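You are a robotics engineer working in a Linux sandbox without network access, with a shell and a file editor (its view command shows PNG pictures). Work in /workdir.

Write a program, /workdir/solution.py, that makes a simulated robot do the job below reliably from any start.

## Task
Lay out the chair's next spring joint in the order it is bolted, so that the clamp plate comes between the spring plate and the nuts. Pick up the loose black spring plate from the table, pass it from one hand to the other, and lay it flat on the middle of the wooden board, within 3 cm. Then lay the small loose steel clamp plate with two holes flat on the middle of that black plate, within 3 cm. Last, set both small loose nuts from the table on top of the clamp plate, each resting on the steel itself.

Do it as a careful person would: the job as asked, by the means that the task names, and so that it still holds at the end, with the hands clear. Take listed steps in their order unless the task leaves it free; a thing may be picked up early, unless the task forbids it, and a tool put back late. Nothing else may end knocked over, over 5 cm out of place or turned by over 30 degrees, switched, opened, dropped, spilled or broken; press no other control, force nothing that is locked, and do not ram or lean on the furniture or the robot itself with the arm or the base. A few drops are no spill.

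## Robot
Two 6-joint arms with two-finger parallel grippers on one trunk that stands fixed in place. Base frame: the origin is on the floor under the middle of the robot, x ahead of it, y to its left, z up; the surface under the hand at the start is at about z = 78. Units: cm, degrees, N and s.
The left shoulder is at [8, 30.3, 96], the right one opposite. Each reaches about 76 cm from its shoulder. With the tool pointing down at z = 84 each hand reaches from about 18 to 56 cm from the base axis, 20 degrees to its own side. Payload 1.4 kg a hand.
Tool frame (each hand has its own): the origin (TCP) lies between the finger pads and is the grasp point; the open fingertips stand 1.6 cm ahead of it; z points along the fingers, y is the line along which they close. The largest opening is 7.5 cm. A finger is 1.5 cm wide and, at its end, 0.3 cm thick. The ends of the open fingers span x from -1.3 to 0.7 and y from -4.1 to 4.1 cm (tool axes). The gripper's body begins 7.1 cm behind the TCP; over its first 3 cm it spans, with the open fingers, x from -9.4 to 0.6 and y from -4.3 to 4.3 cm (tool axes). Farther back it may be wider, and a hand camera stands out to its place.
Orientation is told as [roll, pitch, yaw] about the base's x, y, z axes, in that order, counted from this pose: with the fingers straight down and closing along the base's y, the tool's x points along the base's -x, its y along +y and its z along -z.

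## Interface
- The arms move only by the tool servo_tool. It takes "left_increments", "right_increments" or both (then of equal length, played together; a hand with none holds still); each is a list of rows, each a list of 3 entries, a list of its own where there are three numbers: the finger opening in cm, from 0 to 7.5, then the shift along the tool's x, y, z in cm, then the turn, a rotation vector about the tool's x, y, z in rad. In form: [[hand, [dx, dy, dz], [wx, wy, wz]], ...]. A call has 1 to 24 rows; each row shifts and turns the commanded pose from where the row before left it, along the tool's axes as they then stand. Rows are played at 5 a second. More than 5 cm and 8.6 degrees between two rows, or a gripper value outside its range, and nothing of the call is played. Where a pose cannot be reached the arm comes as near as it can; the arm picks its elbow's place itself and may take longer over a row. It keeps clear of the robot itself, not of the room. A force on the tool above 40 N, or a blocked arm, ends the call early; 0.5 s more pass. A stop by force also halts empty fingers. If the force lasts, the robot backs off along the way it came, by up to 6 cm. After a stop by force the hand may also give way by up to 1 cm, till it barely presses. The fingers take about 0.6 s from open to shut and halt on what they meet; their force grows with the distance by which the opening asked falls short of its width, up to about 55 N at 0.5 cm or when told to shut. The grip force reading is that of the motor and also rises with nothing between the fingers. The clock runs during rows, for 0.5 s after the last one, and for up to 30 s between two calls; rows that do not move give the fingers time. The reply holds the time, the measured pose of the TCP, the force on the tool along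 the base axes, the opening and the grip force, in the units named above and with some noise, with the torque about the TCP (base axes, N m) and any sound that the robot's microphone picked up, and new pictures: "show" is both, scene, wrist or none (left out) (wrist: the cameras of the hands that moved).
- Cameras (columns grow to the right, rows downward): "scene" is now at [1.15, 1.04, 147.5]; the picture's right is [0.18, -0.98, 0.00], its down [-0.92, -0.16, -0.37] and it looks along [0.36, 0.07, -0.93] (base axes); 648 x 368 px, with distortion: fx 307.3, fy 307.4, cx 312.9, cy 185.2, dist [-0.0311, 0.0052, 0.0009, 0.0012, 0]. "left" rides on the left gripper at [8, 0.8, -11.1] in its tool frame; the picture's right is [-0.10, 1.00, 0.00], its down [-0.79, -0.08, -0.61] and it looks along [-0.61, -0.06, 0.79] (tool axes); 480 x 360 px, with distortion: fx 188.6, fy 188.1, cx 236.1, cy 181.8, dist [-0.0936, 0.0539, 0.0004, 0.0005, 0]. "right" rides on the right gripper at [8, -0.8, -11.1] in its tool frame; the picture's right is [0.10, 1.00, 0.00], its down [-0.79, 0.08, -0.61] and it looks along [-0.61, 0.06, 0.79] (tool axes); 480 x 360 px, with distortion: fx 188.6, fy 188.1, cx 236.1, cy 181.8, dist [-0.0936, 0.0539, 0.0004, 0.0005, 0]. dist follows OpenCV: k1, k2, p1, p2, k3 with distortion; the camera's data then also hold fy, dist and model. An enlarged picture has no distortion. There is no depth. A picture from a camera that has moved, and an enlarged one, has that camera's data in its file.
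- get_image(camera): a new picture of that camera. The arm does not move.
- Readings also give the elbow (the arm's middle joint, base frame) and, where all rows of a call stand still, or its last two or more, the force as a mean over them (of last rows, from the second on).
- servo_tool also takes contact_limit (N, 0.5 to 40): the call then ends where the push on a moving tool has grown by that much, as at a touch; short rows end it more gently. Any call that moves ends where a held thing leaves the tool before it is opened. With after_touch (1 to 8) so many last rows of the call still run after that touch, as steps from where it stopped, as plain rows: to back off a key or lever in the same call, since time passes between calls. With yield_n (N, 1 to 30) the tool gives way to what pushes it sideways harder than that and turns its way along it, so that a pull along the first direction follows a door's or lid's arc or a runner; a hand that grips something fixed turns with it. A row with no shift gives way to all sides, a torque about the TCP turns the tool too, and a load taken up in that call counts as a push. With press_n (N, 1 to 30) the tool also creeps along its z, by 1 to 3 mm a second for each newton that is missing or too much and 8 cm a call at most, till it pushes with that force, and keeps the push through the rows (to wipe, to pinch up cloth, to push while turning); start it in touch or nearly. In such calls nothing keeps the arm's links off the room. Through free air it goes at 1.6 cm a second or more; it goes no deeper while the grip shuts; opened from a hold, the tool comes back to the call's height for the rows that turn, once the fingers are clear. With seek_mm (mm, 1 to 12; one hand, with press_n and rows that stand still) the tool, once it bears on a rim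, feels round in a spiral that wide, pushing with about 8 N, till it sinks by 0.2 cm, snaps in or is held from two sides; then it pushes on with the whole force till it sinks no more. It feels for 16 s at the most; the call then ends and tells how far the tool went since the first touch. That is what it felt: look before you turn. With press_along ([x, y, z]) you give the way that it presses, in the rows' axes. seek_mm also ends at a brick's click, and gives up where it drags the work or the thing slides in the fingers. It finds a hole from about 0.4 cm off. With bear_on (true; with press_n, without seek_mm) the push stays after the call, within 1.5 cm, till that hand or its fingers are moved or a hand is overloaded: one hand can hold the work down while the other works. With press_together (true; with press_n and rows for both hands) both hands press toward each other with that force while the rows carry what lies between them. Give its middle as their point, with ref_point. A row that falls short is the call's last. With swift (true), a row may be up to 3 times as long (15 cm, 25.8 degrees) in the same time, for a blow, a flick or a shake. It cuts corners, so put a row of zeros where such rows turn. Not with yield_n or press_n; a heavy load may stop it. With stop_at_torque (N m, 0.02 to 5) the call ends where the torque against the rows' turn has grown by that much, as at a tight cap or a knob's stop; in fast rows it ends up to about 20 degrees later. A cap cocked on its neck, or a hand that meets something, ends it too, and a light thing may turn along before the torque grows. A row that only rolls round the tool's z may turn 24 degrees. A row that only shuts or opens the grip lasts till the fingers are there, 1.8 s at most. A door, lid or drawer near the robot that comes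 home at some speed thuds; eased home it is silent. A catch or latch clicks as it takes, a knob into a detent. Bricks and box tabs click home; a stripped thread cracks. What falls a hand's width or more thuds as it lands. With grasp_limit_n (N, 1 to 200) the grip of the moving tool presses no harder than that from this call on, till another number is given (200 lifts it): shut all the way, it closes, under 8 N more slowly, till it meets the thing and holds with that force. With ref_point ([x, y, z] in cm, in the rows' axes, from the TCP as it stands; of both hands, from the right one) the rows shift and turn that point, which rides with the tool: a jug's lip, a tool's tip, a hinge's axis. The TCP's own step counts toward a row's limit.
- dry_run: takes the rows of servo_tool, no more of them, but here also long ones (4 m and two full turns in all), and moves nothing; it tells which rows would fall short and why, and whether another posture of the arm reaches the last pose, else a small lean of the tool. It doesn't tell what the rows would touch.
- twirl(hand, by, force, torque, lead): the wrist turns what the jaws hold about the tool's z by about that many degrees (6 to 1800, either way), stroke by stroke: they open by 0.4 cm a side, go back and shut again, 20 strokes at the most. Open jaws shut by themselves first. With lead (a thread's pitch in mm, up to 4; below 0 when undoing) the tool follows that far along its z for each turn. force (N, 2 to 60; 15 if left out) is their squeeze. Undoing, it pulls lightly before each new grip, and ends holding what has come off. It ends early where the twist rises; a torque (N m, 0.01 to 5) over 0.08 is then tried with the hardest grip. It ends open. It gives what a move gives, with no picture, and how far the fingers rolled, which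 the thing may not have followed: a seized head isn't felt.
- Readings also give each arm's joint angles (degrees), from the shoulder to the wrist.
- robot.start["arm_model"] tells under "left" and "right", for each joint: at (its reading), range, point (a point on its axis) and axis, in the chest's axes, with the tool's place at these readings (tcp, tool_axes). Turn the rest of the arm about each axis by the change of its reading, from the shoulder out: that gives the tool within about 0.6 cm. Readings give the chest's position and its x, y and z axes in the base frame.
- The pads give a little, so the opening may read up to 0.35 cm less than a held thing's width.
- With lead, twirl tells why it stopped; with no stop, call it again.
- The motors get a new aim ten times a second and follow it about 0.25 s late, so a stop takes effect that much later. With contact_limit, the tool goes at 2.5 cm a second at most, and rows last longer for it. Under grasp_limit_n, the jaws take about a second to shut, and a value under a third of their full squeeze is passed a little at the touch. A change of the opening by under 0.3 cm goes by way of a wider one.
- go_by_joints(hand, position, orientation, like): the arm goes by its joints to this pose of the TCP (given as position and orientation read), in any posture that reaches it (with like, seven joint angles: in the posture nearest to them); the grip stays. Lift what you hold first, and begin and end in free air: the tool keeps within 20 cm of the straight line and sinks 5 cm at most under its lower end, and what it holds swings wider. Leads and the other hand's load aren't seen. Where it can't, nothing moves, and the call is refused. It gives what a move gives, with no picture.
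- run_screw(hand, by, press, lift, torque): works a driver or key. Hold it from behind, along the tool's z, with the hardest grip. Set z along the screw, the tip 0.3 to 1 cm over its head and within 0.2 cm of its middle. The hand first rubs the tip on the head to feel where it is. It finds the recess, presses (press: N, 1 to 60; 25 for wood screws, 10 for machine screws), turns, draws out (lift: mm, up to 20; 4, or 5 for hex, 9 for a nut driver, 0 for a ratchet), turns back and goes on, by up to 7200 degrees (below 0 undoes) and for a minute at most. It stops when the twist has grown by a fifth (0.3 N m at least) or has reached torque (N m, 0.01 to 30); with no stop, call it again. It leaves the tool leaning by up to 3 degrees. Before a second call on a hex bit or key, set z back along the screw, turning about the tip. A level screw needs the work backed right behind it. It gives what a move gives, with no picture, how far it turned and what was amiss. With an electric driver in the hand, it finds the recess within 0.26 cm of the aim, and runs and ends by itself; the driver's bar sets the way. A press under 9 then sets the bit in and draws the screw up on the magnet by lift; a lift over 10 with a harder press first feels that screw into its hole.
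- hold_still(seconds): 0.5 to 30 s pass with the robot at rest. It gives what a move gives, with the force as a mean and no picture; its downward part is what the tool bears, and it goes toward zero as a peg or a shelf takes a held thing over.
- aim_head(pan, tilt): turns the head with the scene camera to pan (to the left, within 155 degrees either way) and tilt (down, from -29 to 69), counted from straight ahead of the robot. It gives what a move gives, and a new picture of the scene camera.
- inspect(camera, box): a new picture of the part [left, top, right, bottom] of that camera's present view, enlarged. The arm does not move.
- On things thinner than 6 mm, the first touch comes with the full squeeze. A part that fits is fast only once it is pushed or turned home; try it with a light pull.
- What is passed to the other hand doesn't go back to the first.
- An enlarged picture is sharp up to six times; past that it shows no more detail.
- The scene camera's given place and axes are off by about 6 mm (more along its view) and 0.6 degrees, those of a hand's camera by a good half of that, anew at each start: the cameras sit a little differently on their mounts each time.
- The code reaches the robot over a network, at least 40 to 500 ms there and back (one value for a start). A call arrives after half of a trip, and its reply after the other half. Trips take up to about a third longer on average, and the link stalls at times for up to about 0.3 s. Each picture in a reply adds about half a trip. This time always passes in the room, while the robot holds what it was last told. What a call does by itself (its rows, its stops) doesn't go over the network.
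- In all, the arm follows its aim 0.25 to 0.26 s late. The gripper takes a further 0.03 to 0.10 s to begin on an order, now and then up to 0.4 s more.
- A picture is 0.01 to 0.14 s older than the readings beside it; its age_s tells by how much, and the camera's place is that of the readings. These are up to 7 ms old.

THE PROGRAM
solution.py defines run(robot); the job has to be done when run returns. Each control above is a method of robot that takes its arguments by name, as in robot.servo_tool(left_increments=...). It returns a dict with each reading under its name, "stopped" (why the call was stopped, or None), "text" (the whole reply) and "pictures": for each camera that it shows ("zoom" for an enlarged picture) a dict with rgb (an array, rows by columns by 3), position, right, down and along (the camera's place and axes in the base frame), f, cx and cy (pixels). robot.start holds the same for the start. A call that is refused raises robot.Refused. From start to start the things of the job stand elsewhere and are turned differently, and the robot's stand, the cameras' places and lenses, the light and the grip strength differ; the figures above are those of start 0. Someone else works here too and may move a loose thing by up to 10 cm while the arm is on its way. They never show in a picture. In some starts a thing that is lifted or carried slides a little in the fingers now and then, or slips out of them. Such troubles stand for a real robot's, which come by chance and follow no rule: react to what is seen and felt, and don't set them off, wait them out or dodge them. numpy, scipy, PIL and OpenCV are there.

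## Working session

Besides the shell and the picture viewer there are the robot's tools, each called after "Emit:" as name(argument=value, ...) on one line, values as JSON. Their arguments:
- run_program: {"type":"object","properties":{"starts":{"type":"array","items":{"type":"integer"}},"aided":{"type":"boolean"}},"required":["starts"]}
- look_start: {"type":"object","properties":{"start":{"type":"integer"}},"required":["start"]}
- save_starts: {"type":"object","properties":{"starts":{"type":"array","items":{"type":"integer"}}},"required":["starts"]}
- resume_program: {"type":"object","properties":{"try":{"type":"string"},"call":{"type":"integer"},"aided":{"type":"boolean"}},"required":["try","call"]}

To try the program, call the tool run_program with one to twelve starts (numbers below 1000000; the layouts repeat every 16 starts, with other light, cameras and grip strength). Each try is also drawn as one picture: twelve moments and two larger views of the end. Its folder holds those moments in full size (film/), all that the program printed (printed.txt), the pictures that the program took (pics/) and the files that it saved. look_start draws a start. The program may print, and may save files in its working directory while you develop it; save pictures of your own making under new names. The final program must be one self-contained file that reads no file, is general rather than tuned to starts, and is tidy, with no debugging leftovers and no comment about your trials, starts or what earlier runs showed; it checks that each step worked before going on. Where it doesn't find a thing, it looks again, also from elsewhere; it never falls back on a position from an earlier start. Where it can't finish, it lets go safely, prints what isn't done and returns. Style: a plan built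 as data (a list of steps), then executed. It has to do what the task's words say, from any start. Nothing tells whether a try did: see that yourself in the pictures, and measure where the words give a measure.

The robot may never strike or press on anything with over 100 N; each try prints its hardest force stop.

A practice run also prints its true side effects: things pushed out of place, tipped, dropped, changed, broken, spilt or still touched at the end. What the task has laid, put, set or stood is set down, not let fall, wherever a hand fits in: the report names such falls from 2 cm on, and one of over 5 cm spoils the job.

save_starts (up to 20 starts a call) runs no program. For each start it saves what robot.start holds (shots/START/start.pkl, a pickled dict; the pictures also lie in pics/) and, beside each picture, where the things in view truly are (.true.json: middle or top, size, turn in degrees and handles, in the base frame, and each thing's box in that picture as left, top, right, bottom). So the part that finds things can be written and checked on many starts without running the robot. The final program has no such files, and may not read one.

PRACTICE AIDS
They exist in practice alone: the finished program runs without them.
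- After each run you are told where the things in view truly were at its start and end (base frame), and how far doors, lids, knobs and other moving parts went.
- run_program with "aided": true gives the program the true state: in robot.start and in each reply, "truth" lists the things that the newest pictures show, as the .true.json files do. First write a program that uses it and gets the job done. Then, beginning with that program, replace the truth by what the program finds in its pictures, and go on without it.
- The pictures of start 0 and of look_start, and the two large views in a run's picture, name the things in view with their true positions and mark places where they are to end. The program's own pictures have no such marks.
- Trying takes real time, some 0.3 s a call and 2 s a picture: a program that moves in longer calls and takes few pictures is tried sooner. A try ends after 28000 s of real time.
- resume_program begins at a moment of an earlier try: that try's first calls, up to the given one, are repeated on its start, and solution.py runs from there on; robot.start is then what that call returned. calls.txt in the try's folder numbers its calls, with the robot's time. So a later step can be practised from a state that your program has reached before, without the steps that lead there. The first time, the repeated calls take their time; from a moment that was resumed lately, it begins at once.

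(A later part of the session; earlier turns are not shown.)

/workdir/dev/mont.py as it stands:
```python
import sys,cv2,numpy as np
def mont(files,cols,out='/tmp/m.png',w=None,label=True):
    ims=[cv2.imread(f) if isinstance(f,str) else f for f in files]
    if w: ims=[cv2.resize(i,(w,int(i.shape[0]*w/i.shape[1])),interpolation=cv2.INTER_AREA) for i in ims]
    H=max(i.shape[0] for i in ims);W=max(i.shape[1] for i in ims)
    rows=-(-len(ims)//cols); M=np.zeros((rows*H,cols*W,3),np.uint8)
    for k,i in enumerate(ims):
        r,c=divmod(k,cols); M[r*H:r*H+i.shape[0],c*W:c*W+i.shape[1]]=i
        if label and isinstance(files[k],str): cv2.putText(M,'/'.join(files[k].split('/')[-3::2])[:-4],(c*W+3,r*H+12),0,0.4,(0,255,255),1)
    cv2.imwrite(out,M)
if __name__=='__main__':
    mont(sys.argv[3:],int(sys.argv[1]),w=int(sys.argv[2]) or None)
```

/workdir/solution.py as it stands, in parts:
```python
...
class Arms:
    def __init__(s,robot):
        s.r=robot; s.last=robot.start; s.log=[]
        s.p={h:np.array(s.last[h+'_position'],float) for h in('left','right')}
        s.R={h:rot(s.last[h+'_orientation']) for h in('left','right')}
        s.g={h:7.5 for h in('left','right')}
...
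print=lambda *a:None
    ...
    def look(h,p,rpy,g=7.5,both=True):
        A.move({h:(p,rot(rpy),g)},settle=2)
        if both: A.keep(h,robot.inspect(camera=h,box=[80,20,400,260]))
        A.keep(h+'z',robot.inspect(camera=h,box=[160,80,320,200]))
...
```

Emit:
run_program(starts=[2,4,7,9,12,13,14,15], aided=true)

```text
start 2: the program ran to its end; ended at 15 s after 13 calls; force stops 0; side effects: none; picture: runs/004_start2/film.png
truly, at the start (base frame, cm): new spring plate middle [48.1, -37.3, 78.3], turned 0.0 degrees; backing board top [50.0, 4.0, 79.8], turned -90.0 degrees; loose clamp plate middle [43.0, 18.0, 78.2], turned 0.0 degrees
truly, at the end (base frame, cm): new spring plate middle [48.1, -37.3, 78.3], turned 0.0 degrees; backing board top [50.0, 4.0, 79.8], turned -90.0 degrees; loose clamp plate middle [43.0, 18.0, 78.2], turned 0.0 degrees; upper rear outer nut middle [50.0, 24.0, 78.3], turned -90.0 degrees; upper rear inner nut middle [55.0, 19.0, 78.3], turned -90.0 degrees; ball-pein hammer middle [78.2, 1.2, 79.3], turned -158.0 degrees; combination spanner middle [77.0, -9.2, 78.3], turned -172.0 degrees; swivel rocker chair middle [85.0, 29.1, 106.3], turned -114.0 degrees; drill battery middle [76.4, -16.9, 80.8], turned 87.0 degrees; twist bit middle [93.3, -1.7, 80.7], turned -3.0 degrees
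truly, parts that move: drill trigger slides from 0 (shut) to 8 (open) mm: -0 at the start, -0 to -0 on the way, -0 at the end; drill chuck turns from 0 (shut) to 360 (open) degrees: -0 at the start, -0 to -0 on the way, -0 at the end; drill direction switch slides from -4 (shut) to 4 (open) mm: -3.5 at the start, -3.5 to -3.5 on the way, -3.5 at the end

start 4: the program ran to its end; ended at 16 s after 13 calls; force stops 0; side effects: none; picture: runs/004_start4/film.png
truly, at the start (base frame, cm): new spring plate middle [46.5, -32.1, 78.3], turned 0.0 degrees; backing board top [50.0, 4.0, 79.8], turned -90.0 degrees; loose clamp plate middle [41.1, 17.9, 78.2], turned 0.0 degrees
truly, at the end (base frame, cm): new spring plate middle [46.5, -32.1, 78.3], turned 0.0 degrees; backing board top [50.0, 4.0, 79.8], turned -90.0 degrees; loose clamp plate middle [41.1, 17.9, 78.2], turned 0.0 degrees; upper rear outer nut middle [50.0, 24.0, 78.3], turned -90.0 degrees; upper rear inner nut middle [55.0, 19.0, 78.3], turned -90.0 degrees; ball-pein hammer middle [78.2, 1.2, 79.3], turned -158.0 degrees; combination spanner middle [77.0, -9.2, 78.3], turned -172.0 degrees; swivel rocker chair middle [85.0, 29.1, 106.3], turned -114.0 degrees; drill battery middle [76.4, -16.9, 80.8], turned 87.0 degrees
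truly, parts that move: drill chuck turns from 0 (shut) to 360 (open) degrees: -0 at the start, -0 to -0 on the way, -0 at the end

start 7: the program ran to its end; ended at 17 s after 13 calls; force stops 0; side effects: none; picture: runs/004_start7/film.png
truly, at the start (base frame, cm): new spring plate middle [46.5, -20.4, 78.3], turned 0.0 degrees; backing board top [50.0, -1.0, 79.8], turned -90.0 degrees; loose clamp plate middle [41.1, 15.8, 78.2], turned 0.0 degrees
truly, at the end (base frame, cm): new spring plate middle [46.5, -20.4, 78.3], turned 0.0 degrees; backing board top [50.0, -1.0, 79.8], turned -90.0 degrees; loose clamp plate middle [41.1, 15.8, 78.2], turned 0.0 degrees; upper rear inner nut middle [55.0, 14.0, 78.3], turned -90.0 degrees; ball-pein hammer middle [78.2, -3.8, 79.3], turned -158.0 degrees; combination spanner middle [77.0, -14.2, 78.3], turned -172.0 degrees; swivel rocker chair middle [85.0, 24.1, 106.3], turned -114.0 degrees; drill battery middle [76.4, -21.9, 80.8], turned 87.0 degrees
truly, parts that move: drill chuck turns from 0 (shut) to 360 (open) degrees: -0 at the start, -0 to -0 on the way, -0 at the end

start 9: the program ran to its end; ended at 19 s after 13 calls; force stops 0; side effects: none; picture: runs/004_start9/film.png
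truly, at the start (base frame, cm): new spring plate middle [41.2, -41.9, 78.3], turned 0.0 degrees; backing board top [45.0, -1.0, 79.8], turned -90.0 degrees; loose clamp plate middle [36.4, 15.1, 78.2], turned 0.0 degrees
truly, at the end (base frame, cm): new spring plate middle [41.2, -41.9, 78.3], turned 0.0 degrees; backing board top [45.0, -1.0, 79.8], turned -90.0 degrees; loose clamp plate middle [36.4, 15.1, 78.2], turned 0.0 degrees; upper rear inner nut middle [50.0, 14.0, 78.3], turned -90.0 degrees; ball-pein hammer middle [73.2, -3.8, 79.3], turned -158.0 degrees; combination spanner middle [72.0, -14.2, 78.3], turned -172.0 degrees; swivel rocker chair middle [80.0, 24.1, 106.3], turned -114.0 degrees; drill battery middle [71.4, -21.9, 80.8], turned 87.0 degrees
truly, parts that move: drill trigger slides from 0 (shut) to 8 (open) mm: -0 at the start, -0 to -0 on the way, -0 at the end; release button of the drill battery slides from 0 (shut) to 2 (open) mm: -0 at the start, -0 to -0 on the way, -0 at the end

start 12: the program ran to its end; ended at 15 s after 13 calls; force stops 0; side effects: none; picture: runs/004_start12/film.png
truly, at the start (base frame, cm): new spring plate middle [45.8, -31.6, 78.3], turned 0.0 degrees; backing board top [50.0, 4.0, 79.8], turned -90.0 degrees; loose clamp plate middle [41.4, 18.3, 78.2], turned 0.0 degrees
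truly, at the end (base frame, cm): new spring plate middle [45.8, -31.6, 78.3], turned 0.0 degrees; backing board top [50.0, 4.0, 79.8], turned -90.0 degrees; loose clamp plate middle [41.4, 18.3, 78.2], turned 0.0 degrees; upper rear inner nut middle [55.0, 19.0, 78.3], turned -90.0 degrees; ball-pein hammer middle [78.2, 1.2, 79.3], turned -158.0 degrees; combination spanner middle [77.0, -9.2, 78.3], turned -172.0 degrees; swivel rocker chair middle [85.0, 29.1, 106.3], turned -114.0 degrees; drill battery middle [76.4, -16.9, 80.8], turned 87.0 degrees; twist bit middle [93.3, -1.7, 80.7], turned -3.0 degrees
truly, parts that move: drill trigger slides from 0 (shut) to 8 (open) mm: -0 at the start, -0 to -0 on the way, -0 at the end; drill chuck turns from 0 (shut) to 360 (open) degrees: -0 at the start, -0 to -0 on the way, -0 at the end

start 13: the program ran to its end; ended at 22 s after 13 calls; force stops 0; side effects: none; picture: runs/004_start13/film.png
truly, at the start (base frame, cm): new spring plate middle [41.1, -23.7, 78.3], turned 0.0 degrees; backing board top [45.0, -1.0, 79.8], turned -90.0 degrees; loose clamp plate middle [37.0, 13.3, 78.2], turned 0.0 degrees
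truly, at the end (base frame, cm): new spring plate middle [41.1, -23.7, 78.3], turned 0.0 degrees; backing board top [45.0, -1.0, 79.8], turned -90.0 degrees; loose clamp plate middle [37.0, 13.3, 78.2], turned 0.0 degrees; upper rear inner nut middle [50.0, 14.0, 78.3], turned -90.0 degrees; ball-pein hammer middle [73.2, -3.8, 79.3], turned -158.0 degrees; combination spanner middle [72.0, -14.2, 78.3], turned -172.0 degrees; swivel rocker chair middle [80.0, 24.1, 106.3], turned -114.0 degrees; drill battery middle [71.4, -21.9, 80.8], turned 87.0 degrees; twist bit middle [88.3, -6.7, 80.7], turned -3.0 degrees
truly, parts that move: drill trigger slides from 0 (shut) to 8 (open) mm: -0 at the start, -0 to -0 on the way, -0 at the end

start 14: the program ran to its end; ended at 14 s after 13 calls; force stops 0; side effects: none; picture: runs/004_start14/film.png
truly, at the start (base frame, cm): new spring plate middle [36.6, -40.1, 78.3], turned 0.0 degrees; backing board top [40.0, -1.0, 79.8], turned -90.0 degrees; loose clamp plate middle [32.5, 16.8, 78.2], turned 0.0 degrees
truly, at the end (base frame, cm): new spring plate middle [36.6, -40.1, 78.3], turned 0.0 degrees; backing board top [33.1, -2.1, 79.8], turned -88.0 degrees; loose clamp plate middle [32.5, 16.8, 78.2], turned 0.0 degrees; upper rear outer nut middle [40.0, 19.0, 78.3], turned -90.0 degrees; upper rear inner nut middle [45.0, 14.0, 78.3], turned -90.0 degrees; ball-pein hammer middle [68.2, -3.8, 79.3], turned -158.0 degrees; combination spanner middle [67.0, -14.2, 78.3], turned -172.0 degrees; swivel rocker chair middle [75.0, 24.1, 106.3], turned -114.0 degrees; drill battery middle [66.4, -21.9, 80.8], turned 87.0 degrees; twist bit middle [83.3, -6.7, 80.7], turned -3.0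 degrees
truly, parts that move: drill trigger slides from 0 (shut) to 8 (open) mm: -0 at the start, -0 to -0 on the way, -0 at the end; drill chuck turns from 0 (shut) to 360 (open) degrees: -0 at the start, -0 to -0 on the way, -0 at the end

start 15: the program ran to its end; ended at 17 s after 13 calls; force stops 0; side effects: none; picture: runs/004_start15/film.png
truly, at the start (base frame, cm): new spring plate middle [43.3, -27.5, 78.3], turned 0.0 degrees; backing board top [45.0, 4.0, 79.8], turned -90.0 degrees; loose clamp plate middle [37.8, 19.9, 78.2], turned 0.0 degrees; combination spanner middle [72.0, -9.2, 78.3], turned -172.0 degrees; drill battery middle [71.4, -16.9, 80.8], turned 87.0 degrees
truly, at the end (base frame, cm): new spring plate middle [43.3, -27.5, 78.3], turned 0.0 degrees; backing board top [45.0, 4.0, 79.8], turned -90.0 degrees; loose clamp plate middle [37.8, 19.9, 78.2], turned 0.0 degrees; upper rear outer nut middle [45.0, 24.0, 78.3], turned -90.0 degrees; upper rear inner nut middle [50.0, 19.0, 78.3], turned -90.0 degrees; ball-pein hammer middle [73.2, 1.2, 79.3], turned -158.0 degrees; combination spanner middle [72.0, -9.2, 78.3], turned -172.0 degrees; swivel rocker chair middle [80.0, 29.1, 106.3], turned -114.0 degrees; drill battery middle [71.4, -16.9, 80.8], turned 87.0 degrees
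truly, parts that move: drill chuck turns from 0 (shut) to 360 (open) degrees: -0 at the start, -0 to -0 on the way, -0 at the end
```

```bash
cd /workdir; cat > /tmp/a.py <<'E'
import sys; sys.path.insert(0,'/workdir/dev')
from base import *
from mont import mont
o=[];o2=[]
for s in [2, 4, 7, 9, 12, 13, 14, 15]:
    L=pickle.load(open(f'/workdir/runs/004_start{s}/log.pkl','rb'))
    Z=[l[1]['pictures']['zoom']['rgb'][...,::-1] for l in L[1:]]
    o.append(np.hstack([Z[2][10:368,120:420],Z[7][:358,90:390]]))
    if s==14: mont([cv2.imread(f) for f in sorted(__import__('glob').glob('runs/004_start14/film/*'))[1::2]]+[Z[3],Z[4],Z[6]],3,'/tmp/m1.png',w=360)
mont(o,2)
E
python /tmp/a.py
```

```text
(no output)
```

View /tmp/m.png

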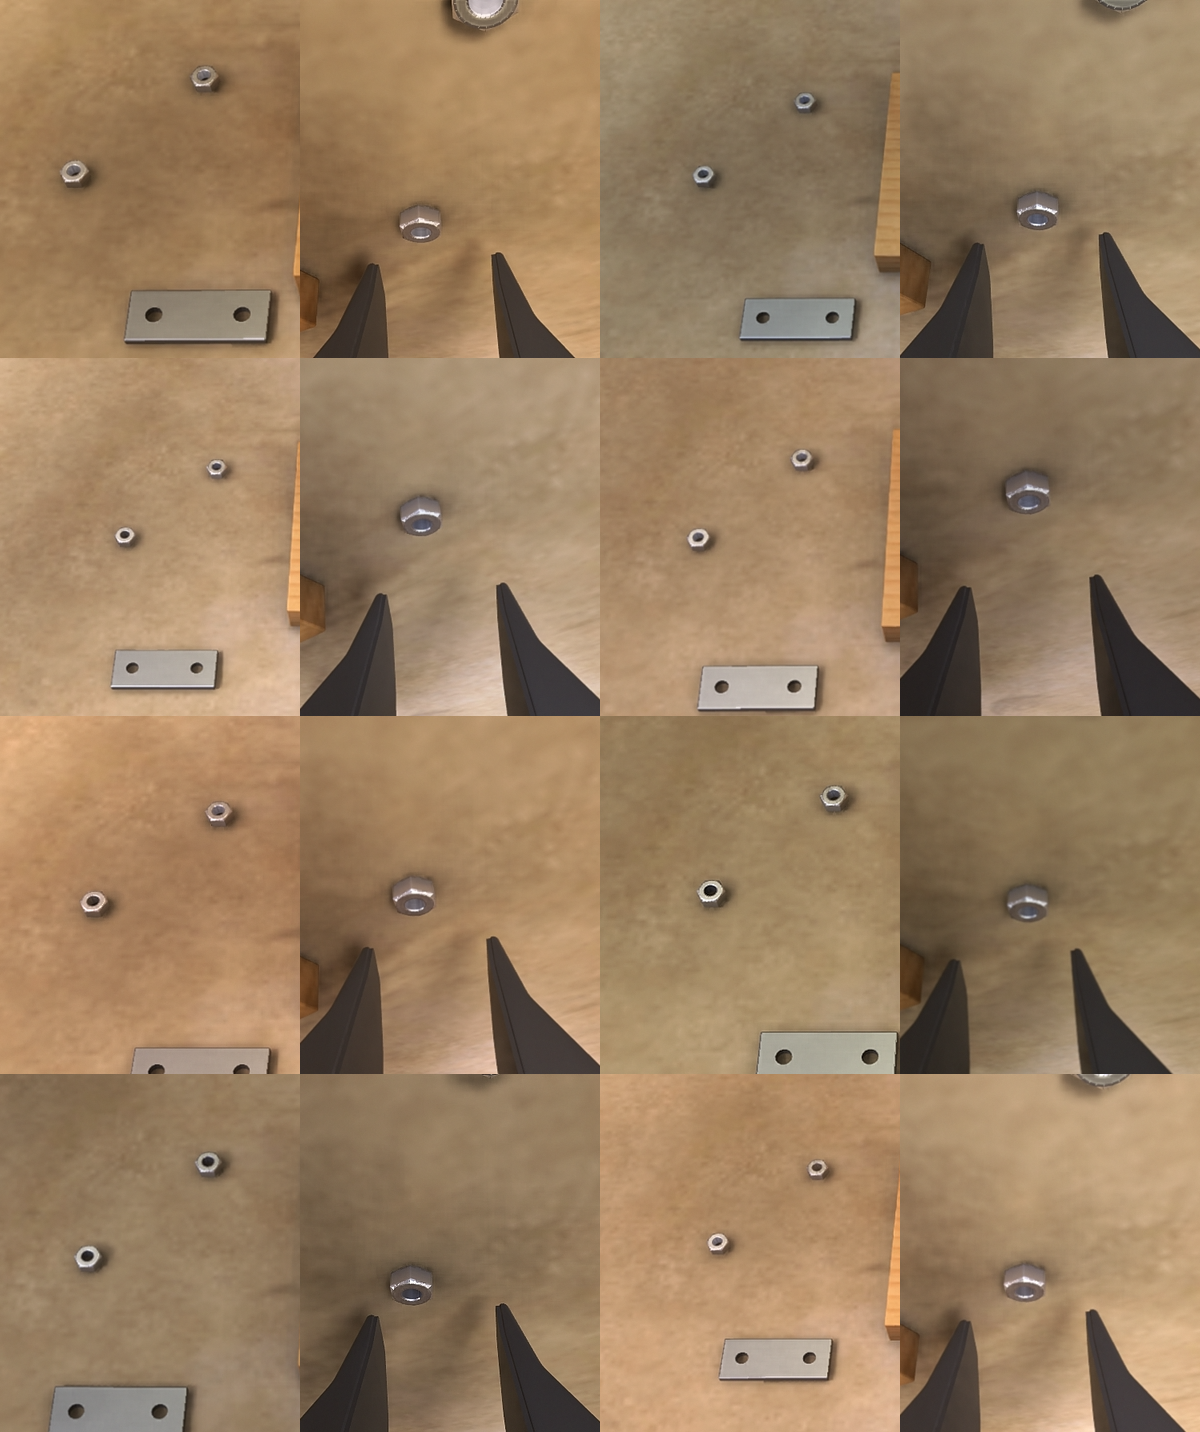

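View /tmp/m1.png

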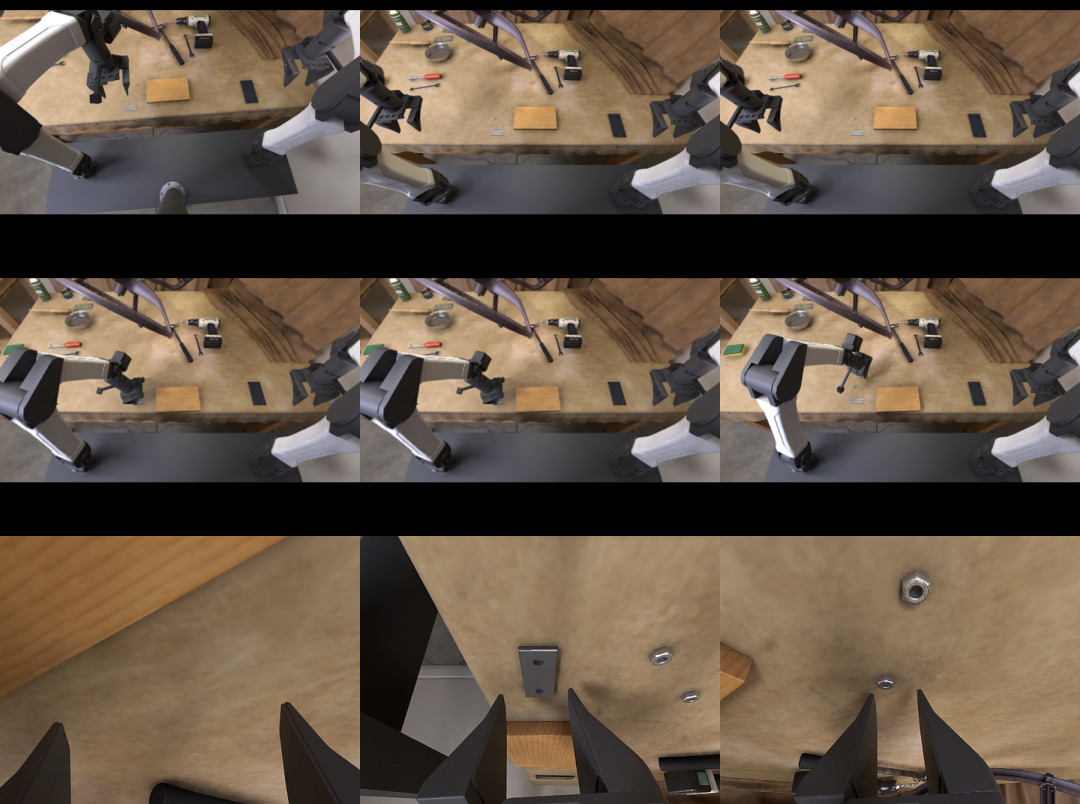

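```bash
cd /workdir
cat > dev/main.py <<'E'
"""Lay out a chair's spring joint: board, spring plate, clamp plate, two nuts.

The scene camera maps the table and finds the parts.  The arms' readings are too
coarse for parts this small, so each hand finds its own pose by matching the
grain of the table, as its camera sees it, against that map.

Lengths are in cm, angles in degrees, and poses are 4 x 4 matrices in the base frame.
"""
from dataclasses import dataclass

import cv2
import numpy as np
from scipy import ndimage
from scipy.optimize import least_squares
from scipy.spatial.transform import Rotation


@dataclass(frozen=True)
class Kind:
    """A kind of thing.  Its own x runs along its length; it is gripped across its width."""
    name: str
    length: float
    width: float
    height: float


BOARD = Kind("board", 18.0, 10.0, 1.8)
SPRING = Kind("spring plate", 12.3, 5.9, 0.6)
CLAMP = Kind("clamp plate", 5.8, 2.4, 0.4)
NUT = Kind("nut", 1.27, 1.1, 0.56)


@dataclass(frozen=True)
class Step:
    """Done once `count` things of kind `part` lie on `onto`, `within` cm of its middle."""
    title: str
    part: Kind
    onto: Kind
    within: float
    count: int = 1
    pass_over: bool = False


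PLAN = [
    Step("pass the spring plate over and lay it on the board", SPRING, BOARD, 2.0, pass_over=True),
    Step("lay the clamp plate on the spring plate", CLAMP, SPRING, 2.0),
    Step("set the first nut on the clamp plate", NUT, CLAMP, 2.6),
    Step("set the second nut on the clamp plate", NUT, CLAMP, 2.6, count=2),
]
ATTEMPTS = 7

TABLE_Z = 78.0
CARRY_Z = TABLE_Z + 4.7      # fingertips just clear of the finished stack
UP = np.array([0.0, 0.0, 1.0])
SIDE = {"left": 1, "right": -1}
PLATE_LEAN = 40              # two hands leaning apart this far fit on the spring plate together
PLATE_HOLD = 4.5             # and each holds it this far from its middle
NUT_SPACING = 2.2


class Setback(Exception):
    """A move or a check failed; the step begins again with a fresh look."""


class Moved(Setback):
    """A thing is no longer where it was last seen."""


# ---------------------------------------------------------------- geometry

def pose_of(axes, position):
    pose = np.eye(4)
    pose[:3, :3], pose[:3, 3] = axes, position
    return pose


def frame(position=(0, 0, 0), yaw=0.0, lean=0.0):
    """A pose heading along `yaw`; a hand with `lean` points its fingers that far forward."""
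    return pose_of(Rotation.from_euler("yz", [-lean, yaw], degrees=True).as_matrix(), position)


def shifted(pose, by):
    return pose_of(pose[:3, :3], pose[:3, 3] + by)


def apply(pose, points):
    return np.asarray(points, float) @ pose[:3, :3].T + pose[:3, 3]


def turn_matrix(vector):
    return Rotation.from_rotvec(vector).as_matrix()


def turn_vector(matrix):
    return Rotation.from_matrix(matrix).as_rotvec()


def yaw_of(pose):
    return np.degrees(np.arctan2(pose[1, 0], pose[0, 0]))


def wrap(angle, period=360):
    return (angle + period / 2) % period - period / 2


def heading(yaw):
    return np.array([np.cos(np.radians(yaw)), np.sin(np.radians(yaw)), 0.0])


@dataclass(eq=False)
class Thing:
    kind: Kind
    pose: np.ndarray

    @property
    def middle(self):
        return self.pose[:3, 3]

    @property
    def foot(self):
        return self.middle - UP * self.kind.height / 2

    @property
    def top(self):
        return self.middle + UP * self.kind.height / 2

    def gap(self, points):
        """How far points lie outside its edge as seen from above; negative inside."""
        local = apply(frame(yaw=-yaw_of(self.pose)), np.asarray(points) - self.middle)
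        return np.max(np.abs(local[..., :2]) - [self.kind.length / 2, self.kind.width / 2], axis=-1)


def corners(kind):
    """The corners in the thing's own frame, those of the top face first."""
    if kind is NUT:
        rim = [heading(angle)[:2] * kind.length / 2 for angle in range(0, 360, 60)]
    else:
        rim = [(x * kind.length / 2, y * kind.width / 2) for x, y in ((1, 1), (-1, 1), (-1, -1), (1, -1))]
    return np.array([[x, y, z * kind.height / 2] for z in (1, -1) for x, y in rim])


# ---------------------------------------------------------------- pictures

@dataclass(frozen=True)
class Grid:
    """A raster on a level plane: columns run along x and rows along y."""
    x: float
    y: float
    columns: int
    rows: int
    cell: float = 0.1

    def point(self, column, row, z):
        return np.array([self.x + column * self.cell, self.y + row * self.cell, z])


TABLE_GRID = Grid(0.0, -80.0, 900, 1600)


class View:
    """An enlarged, and thus undistorted, picture with the pose of its camera."""

    def __init__(self, picture):
        self.rgb = np.asarray(picture["rgb"], np.float32)
        self.lens = np.array([[picture["f"], 0, picture["cx"]], [0, picture["f"], picture["cy"]], [0, 0, 1]])
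        axes = np.column_stack([picture["right"], picture["down"], picture["along"]])
        self.pose = pose_of(Rotation.from_matrix(axes).as_matrix(), picture["position"])

    def project(self, points):
        seen = apply(np.linalg.inv(self.pose), points) @ self.lens.T
        return seen[..., :2] / np.maximum(seen[..., 2:], 0.5)

    def shows(self, pixels, margin=3):
        return np.all((pixels > margin) & (pixels < np.array(self.rgb.shape[1::-1]) - 1 - margin), axis=-1)

    def pixels_per_cm(self, point):
        return self.lens[0, 0] / np.linalg.norm(point - self.pose[:3, 3])

    def from_above(self, grid, z):
        """The picture redrawn on the level plane at height z; black where it shows nothing."""
        plane = np.column_stack([[grid.cell, 0, 0], [0, grid.cell, 0], grid.point(0, 0, z) - self.pose[:3, 3]])
        warp = self.lens @ self.pose[:3, :3].T @ plane
        image = cv2.warpPerspective(self.rgb, warp, (grid.columns, grid.rows),
                                    flags=cv2.INTER_LINEAR | cv2.WARP_INVERSE_MAP)
        rows, columns = np.ogrid[:grid.rows, :grid.columns]
        image[warp[2, 0] * columns + warp[2, 1] * rows + warp[2, 2] <= 0] = 0
        return image


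def blur(image, sigma):
    return cv2.GaussianBlur(image, (0, 0), sigma)


def sample(image, pixels):
    return ndimage.map_coordinates(image, [pixels[..., 1], pixels[..., 0]], order=1, mode="nearest")


def peak_offset(before, at, after):
    return 0.5 * (after - before) / np.maximum(2 * at - before - after, 1e-9)


def warmth(rgb):
    """High for wood, middling for the table's cover and about zero for steel, in light or shade."""
    return (rgb[..., 0] - rgb[..., 2]) / (rgb.sum(axis=-1) + 10)


def contrast(rgb, kind, foot_z):
    """An image in which a thing of this kind stands above what it lies on, by roughly one."""
    if kind is BOARD:
        return warmth(rgb) / 0.1
    if kind is SPRING:
        return -rgb[..., 0] / 70
    if foot_z > TABLE_Z + BOARD.height + SPRING.height / 2:
        return rgb[..., 2] / 50
    return -warmth(rgb) / 0.1


# ---------------------------------------------------------------- finding plates and board

def outline(view, shape, pose, per_edge=16):
    """Points along the outline of a convex shape (own frame), and their outward normals (picture)."""
    pixels = view.project(apply(pose, shape))
    hull = cv2.convexHull(pixels.astype(np.float32), returnPoints=False).ravel()
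    points, normals = [], []
    for a, b in zip(hull, np.roll(hull, -1)):
        along = pixels[b] - pixels[a]
        length = np.linalg.norm(along)
        count = int(np.clip(length / 3, 1, per_edge))
        for t in (np.arange(count) + 1) / (count + 1):
            points.append(shape[a] + t * (shape[b] - shape[a]))
            normals.append(np.array([along[1], -along[0]]) / max(length, 1e-6))
    return np.array(points), np.array(normals)


def nearest_edges(image, pixels, normals, reach):
    """For each pixel, how far along its normal the image falls most steeply, and if that is an edge."""
    steps = np.arange(-reach - 2, reach + 3)
    profile = sample(image, pixels[:, None] + steps[:, None] * normals[:, None])
    fall = profile[:, :-2] - profile[:, 2:]
    best = 1 + np.argmax(fall[:, 1:-1], axis=1)
    before, at, after = (fall[np.arange(len(best)), best + k] for k in (-1, 0, 1))
    return steps[best + 1] + np.clip(peak_offset(before, at, after), -1, 1), (at > 0.12) & (at >= np.maximum(before, after))


LYING = (3, 3, 1e-3, 1e-3, 1e-3, 20)          # how far a fit may shift along and turn about x, y, z
LEVEL = (3, 3, 3, 1e-3, 1e-3, 20)
IN_THE_AIR = (3, 3, 3, 10, 20, 10)


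def fit_outline(view, thing, reach, freedom=LYING):
    """The thing fitted to its outline in the picture, or None if the picture doesn't show it there."""
    image = blur(contrast(view.rgb, thing.kind, thing.foot[2]), 0.8)
    shape, start, change = corners(thing.kind), thing.pose, np.zeros(6)
    scale = view.pixels_per_cm(thing.middle)

    def changed(x):
        x = x * freedom
        return pose_of(turn_matrix(np.radians(x[3:])) @ start[:3, :3], start[:3, 3] + x[:3])

    for share in (1, 0.6, 0.3, 0.15, 0):
        points, normals = outline(view, shape, changed(change))
        pixels = view.project(apply(changed(change), points))
        offsets, found = nearest_edges(image, pixels, normals, max(2, int(share * reach * scale)))
        found &= view.shows(pixels)
        edges = pixels + offsets[:, None] * normals

        def misfit(x):
            return np.r_[np.sum((view.project(apply(changed(x), points)) - edges) * normals, axis=1) * found, x]

        change = least_squares(misfit, change, loss="cauchy", f_scale=max(0.7, share * reach * scale / 3)).x
    found &= np.abs(misfit(change)[:-6]) < 1.5
    on_end, on_side = (np.isclose(np.abs(points[:, k]), shape[0, k]) for k in (0, 1))
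    support = min(found[on_end & ~on_side].mean(), found[on_side & ~on_end].mean())
    return Thing(thing.kind, changed(change)) if support > 0.3 else None


def find_box(views, kind, foot_z):
    """The board or plate that lies at this height, told by its colour, size and shape, or None."""
    grid, z, candidates = TABLE_GRID, foot_z + kind.height / 2, []
    area = kind.length * kind.width / grid.cell ** 2
    for view in views:
        rgb = view.from_above(grid, z)
        seen = ndimage.binary_erosion(rgb.any(axis=2), iterations=2)
        image = blur(contrast(rgb, kind, foot_z), 1.0)
        for level in np.linspace(*np.percentile(image[seen], [0.1, 99.9]), 26)[1:-1]:
            mask = cv2.morphologyEx(np.uint8((image > level) & seen), cv2.MORPH_OPEN, np.ones((5, 5)))
            for contour in cv2.findContours(mask, cv2.RETR_LIST, cv2.CHAIN_APPROX_SIMPLE)[0]:
                filled = -cv2.contourArea(contour, oriented=True)
                if not 0.6 * area < filled < 1.6 * area:
                    continue
                centre, (a, b), angle = cv2.minAreaRect(contour)
                middle, yaw = grid.point(*centre, z), angle + (90 if b > a else 0)
                sight = apply(frame(yaw=-yaw), view.pose[:3, 3] - middle)
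                expected = np.array([kind.length, kind.width]) + kind.height * np.abs(sight[:2]) / sight[2]
                size = (np.array([max(a, b), min(a, b)]) + 1) * grid.cell
                flaw = np.abs(size / expected - 1).sum() + 1 - filled / (a * b)
                if flaw < 0.3:
                    candidates.append((flaw, view, Thing(kind, frame(middle, yaw))))
    for _, view, thing in sorted(candidates, key=lambda candidate: candidate[0])[:6]:
        thing = fit_outline(view, thing, 0.4)
        if thing:
            return thing
    return None


# ---------------------------------------------------------------- finding nuts

def edge_directions(rgb):
    """Each pixel's edge normal as a complex number at twice its angle, near unit size on clear edges."""
    smooth = blur(np.log(rgb + 25), 0.7)
    gx, gy = (cv2.Sobel(smooth, cv2.CV_32F, *order, scale=1 / 8) for order in ((1, 0), (0, 1)))
    slope = gx + 1j * gy
    return np.sum(slope ** 2, axis=2) / (np.sum(np.abs(slope) ** 2, axis=2) + 3 * 0.025 ** 2)


def edge_match(directions, pixels, normals):
    """How well the picture's edges follow the given ones, from -1 to 1."""
    wanted = (normals[:, 0] - 1j * normals[:, 1]) ** 2
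    return np.mean((sample(directions, pixels) * wanted).real, axis=-1)


def rim(view, middle, radius):
    """Pixels and normals of a circle on a nut's top face."""
    ring = np.array([heading(angle) for angle in range(0, 360, 15)])
    pixels = view.project(middle + UP * NUT.height / 2 + radius * ring)
    along = np.roll(pixels, -1, axis=0) - np.roll(pixels, 1, axis=0)
    return pixels, along[:, ::-1] * [1, -1] / np.linalg.norm(along, axis=1, keepdims=True)


def match_nut(view, directions, middle, reach):
    """The best match for a nut within reach of a place: (score, nut)."""
    steps = np.arange(-reach, reach + 0.01, 0.03)
    places = middle + np.array([[x, y, 0] for x in steps for y in steps])
    slide = (view.project(places) - view.project(middle))[:, None]
    pixels, normals = rim(view, middle, 0.29)
    bore = edge_match(directions, pixels + slide, normals)
    best = (-1.0, None)
    for yaw in range(0, 60, 5):
        pose = frame(middle, yaw)
        points, normals = outline(view, corners(NUT) * [0.98, 0.98, 0.8], pose)
        flats = edge_match(directions, view.project(apply(pose, points)) + slide, normals)
        score = np.sqrt(np.maximum(flats, 0) * np.maximum(bore, 0))
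        if score.max() > best[0]:
            best = (score.max(), Thing(NUT, frame(places[np.argmax(score)], yaw)))
    return best


def peaks(image, apart, count):
    """The highest local maxima of an image as (value, column, row)."""
    rows, columns = np.nonzero((image == ndimage.maximum_filter(image, 2 * apart + 1)) & (image > 0))
    return sorted(zip(image[rows, columns], columns, rows), reverse=True)[:count]


def grey_specks(views):
    """Places on the table where something small and grey lies, the plainest first."""
    specks, z = [], TABLE_Z + NUT.height * 0.75
    disc = cv2.getStructuringElement(cv2.MORPH_ELLIPSE, (19, 19))
    for view in views:
        rgb = view.from_above(TABLE_GRID, z)
        warm = blur(warmth(rgb), 1.0)
        dent = cv2.morphologyEx(warm, cv2.MORPH_BLACKHAT, disc) * (rgb.mean(axis=2) > 50)
        roundness = blur(dent, 3.0)
        roundness -= np.max([np.roll(roundness, np.rint(12 * heading(angle)[:2]).astype(int), (0, 1))
                             for angle in range(0, 360, 20)], axis=0) * 0.7
        specks += [(value, TABLE_GRID.point(column, row, TABLE_Z + NUT.height / 2))
                   for value, column, row in peaks(roundness, 8, 8)]
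    return sorted(specks, key=lambda speck: -speck[0])
E
cat > /tmp/a.py <<'E'
import sys,pickle,time; sys.path.insert(0,'/workdir/dev')
from main import *
np.set_printoptions(precision=2,suppress=True,linewidth=170)
for s in [2, 4, 7, 9, 12, 13, 14, 15]:
    L=pickle.load(open(f'/workdir/runs/004_start{s}/log.pkl','rb'))
    T={t['name']:np.array(t.get('centre',t.get('top'))) for t in L[0][1]['truth']}
    V=[View(l[1]['pictures']['zoom']) for l in L[1:]]; t=time.time()
    b=find_box(V[:2],BOARD,78); f=fit_outline(V[0],b,.3,LEVEL); dz=f.middle[2]-b.middle[2]
    for v in V[:3]: v.pose[2,3]-=dz
    b=find_box(V[:2],BOARD,78);p=find_box(V[:2],SPRING,78);c=find_box(V[:2],CLAMP,78)
    print(s,'dz',round(dz,2),*[(x.middle-T[n])[:2] for x,n in((p,'new spring plate'),(b,'backing board'),(c,'loose clamp plate'))],np.array([yaw_of(x.pose) for x in(p,b,c)]),round(time.time()-t,1))
    sp=grey_specks(V[:2]); print('   ',*[f'{v:.3f}{(q-b.middle)[:2].round(1)}' for v,q in sp[:6]])
    D=edge_directions(V[2].rgb)
    print('   ',*[f'{sc:.2f}{(n.middle-b.middle)[:2]} {yaw_of(n.pose):.0f}' for sc,n in [match_nut(V[2],D,q,.36) for q in [sp[0][1],sp[1][1],c.middle+[0,1.8,0],c.middle+[5,0,0]]]])
E
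python /tmp/a.py
```

```text
2 dz 0.55 [-0.06  0.75] [-0.47  1.58] [-0.21  0.4 ] [179.92  89.6   87.01] 0.9
    0.098[ 5.2 14. ] 0.098[ 0.2 18.9] 0.036[-7.5 15.1] 0.034[-7.5 10.6] 0.023[ 20.7 -15.2] 0.019[ 16.2 -58.4]
    0.62[ 5.08 13.9 ] 50 0.74[ 0.11 18.83] 30 0.28[-7.01 14.53] 35 0.04[-1.38 13.  ] 30
4 dz -3.28 [ 2.04 -0.76] [ 3.74 -0.78] [1.85 1.42] [-178.76   91.23   90.49] 0.8
    0.099[ 3.7 17.4] 0.098[-1.5 22.6] 0.068[27.  65.4] 0.045[21.2 58.3] 0.044[-20.9  32.6] 0.042[19.4 58.5]
    0.81[ 3.66 17.26] 30 0.76[-1.57 22.55] 35 0.36[-11.01  17.94] 35 0.03[-6.1  15.96] 45Traceback (most recent call last):
  File "/tmp/a.py", line 11, in <module>
    print(s,'dz',round(dz,2),*[(x.middle-T[n])[:2] for x,n in((p,'new spring plate'),(b,'backing board'),(c,'loose clamp plate'))],np.array([yaw_of(x.pose) for x in(p,b,c)]),round(time.time()-t,1))
                                ^^^^^^^^
AttributeError: 'NoneType' object has no attribute 'middle'
```

```bash
cd /workdir; cat > dev/viz.py <<'E'
import sys,pickle,time; sys.path.insert(0,'/workdir/dev')
from main import *
from mont import mont
np.set_printoptions(precision=2,suppress=True,linewidth=170)
def draw(view,things,img=None):
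    im=np.clip(view.rgb[...,::-1],0,255).astype(np.uint8).copy() if img is None else cv2.cvtColor(np.clip(img,0,255).astype(np.uint8),cv2.COLOR_GRAY2BGR)
    for t in things:
        if t is None: continue
        pts,n=outline(view,corners(t.kind),t.pose)
        for p in view.project(apply(t.pose,pts)): cv2.circle(im,tuple(int(round(x)) for x in p),1,(0,255,0),-1)
    return im
E
cat > /tmp/b.py <<'E'
import sys; sys.path.insert(0,'/workdir/dev')
from viz import *
o=[]
for s in [2, 4, 7]:
    L=pickle.load(open(f'/workdir/runs/004_start{s}/log.pkl','rb'))
    V=[View(l[1]['pictures']['zoom']) for l in L[1:]]
    th=[find_box(V[:2],k,78) for k in (BOARD,SPRING,CLAMP)]
    o+=[draw(V[0],th),draw(V[0],th,warmth(V[0].rgb)*600)]
mont(o,2)
E
python /tmp/b.py
```

```text
(no output)
```

View /tmp/m.png

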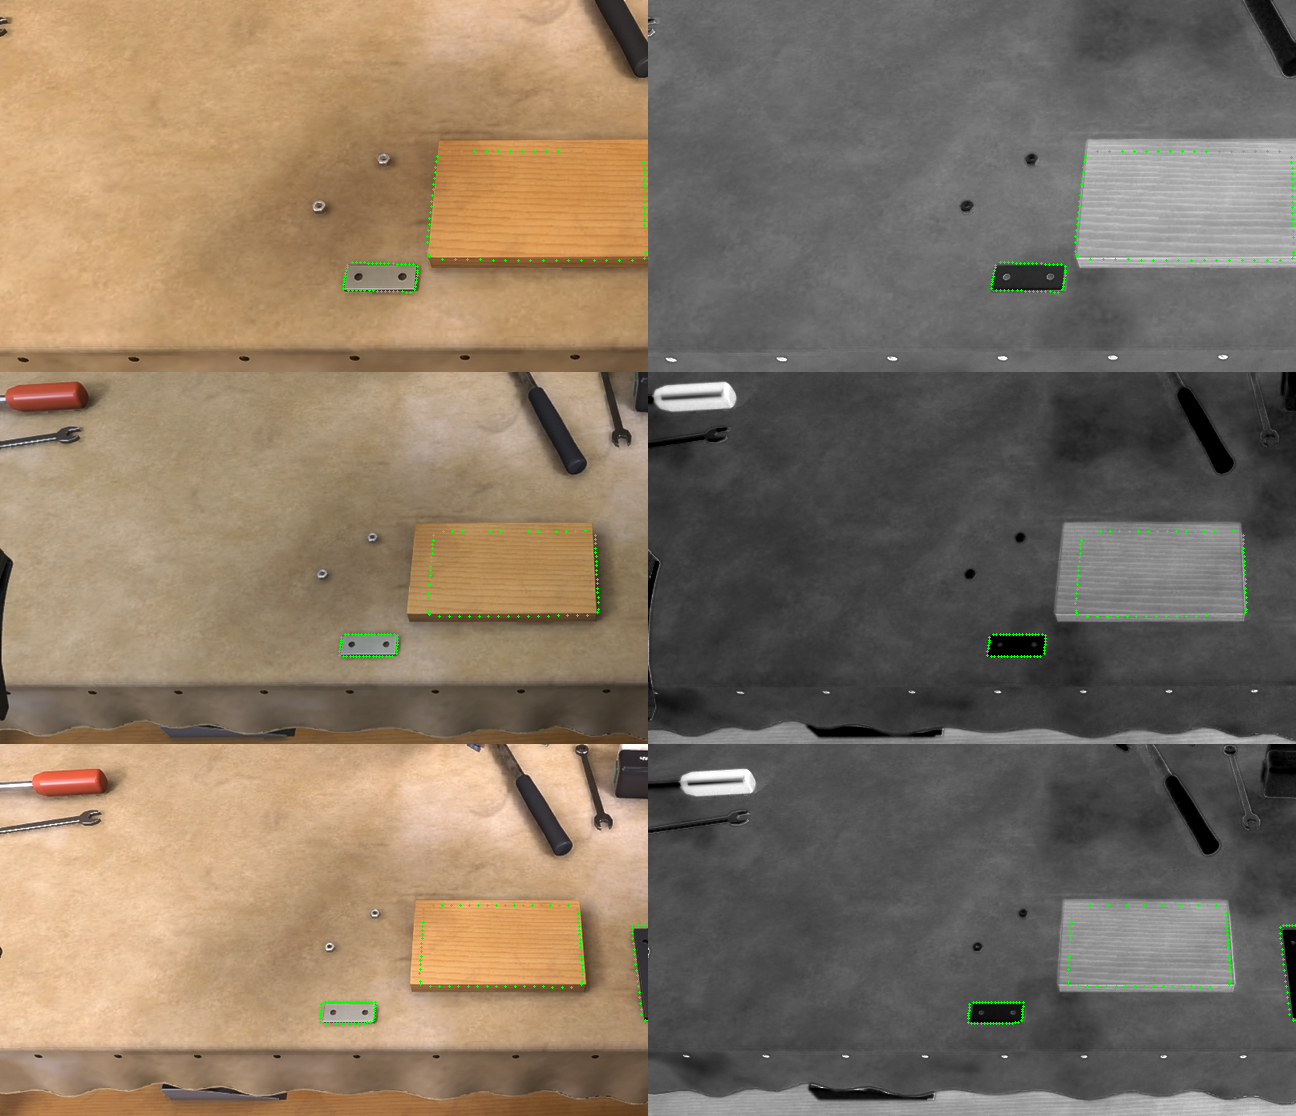

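```bash
cd /workdir; sed -i 's/Kind("board", 18.0, 10.0, 1.8)/Kind("board", 20.0, 12.0, 1.8)/' dev/main.py; sed -i 's/for s in \[2, 4, 7, 9, 12, 13, 14, 15\]:/for s in [4, 7, 9, 12, 13, 14, 15]:/; s/b=find_box(V\[:2\],BOARD,78); f=/b=find_box(V[:2],BOARD,78)\n    if b is None: print(s,"no board"); continue\n    f=/' /tmp/a.py; python /tmp/a.py
```

```text
4 dz 0.43 [-0.04  0.9 ] [-0.11  0.53] [-0.18  0.42] [-179.87   90.41   91.02] 0.8
    0.096[ 4.8 15. ] 0.096[-0.2 20. ] 0.068[26.9 60.3] 0.066[27.2 58. ] 0.043[-18.7  29.4] 0.040[21.4 53.8]
    0.83[ 4.75 14.94] 30 0.79[-0.25 19.85] 35 0.34[-9.2 15.5] 30 0.03[-3.69 14.12] 10
7 dz -1.48 [0.72 0.43] [0.78 0.16] [0.86 0.07] [179.98  90.24  90.37] 0.8
    0.081[ 4.8 14.9] 0.080[33.9  3. ] 0.077[33.9  3. ] 0.076[-0.1 19.9] 0.076[26.9 59.9] 0.075[ 33. -12.]
    0.76[ 4.76 14.91] 15 0.01[33.56  3.28] 30 0.34[-9.09 18.45] 5 0.08[-3.61 16.56] 5
9 dz 1.4 [-0.88  1.01] [-1.07  0.55] [-1.05  0.42] [179.9   90.33  90.3 ] 0.7
    0.087[-0.1 20. ] 0.081[ 4.9 15.1] 0.068[26.7 60.9] 0.059[27.2 57.4] 0.051[-13.9 -55. ] 0.048[19.8 53.9]
    0.84[-0.25 19.86] 25 0.73[ 4.75 14.96] 35 0.34[-8.85 17.65] 30 0.04[-3.52 16.24] 50
12 dz -0.28 [-0.25 -0.05] [-0.21  0.26] [-0.13  0.28] [-179.99   89.99   90.32] 0.8
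    0.089[ 4.9 14.9] 0.071[-0.1 19.9] 0.060[19.8 53.5] 0.047[ 20.2 -14.3] 0.041[-8.9 16.5] 0.040[-9.4 11.9]
    0.72[ 4.82 14.85] 30 0.80[-0.12 19.88] 30 0.19[-8.7  15.86] 25 0.04[-3.64 14.36] 15
13 no board
14 dz -0.08 [-0.51  0.39] [-0.3   0.36] [-0.28  0.34] [179.74  89.74  89.36] 0.7
    0.082[ 0.  19.9] 0.066[ 5.  14.9] 0.056[20.2 54. ] 0.040[22.  54.1] 0.038[-7.7 15.4] 0.037[-7.7 20. ]
    0.81[-0.06 19.91] 30 0.77[ 4.91 14.88] 25 0.31[-7.66 19.46] 25 0.04[-2.45 17.9 ] 30
15 dz 1.25 [-0.07  0.44] [-0.04  0.03] [-0.06 -0.13] [179.87  90.14  87.24] 0.8
    0.088[-0.1 19.9] 0.073[ -7.3 -28.8] 0.072[26.9 60.2] 0.064[ -7.2 -33.3] 0.063[ 4.7 15. ] 0.053[26.5 64.8]
    0.81[-0.15 19.84] 30 0.06[ -7.23 -29.19] 0 0.31[-7.33 17.39] 10 0.04[-2.18 16.1 ] 0
```

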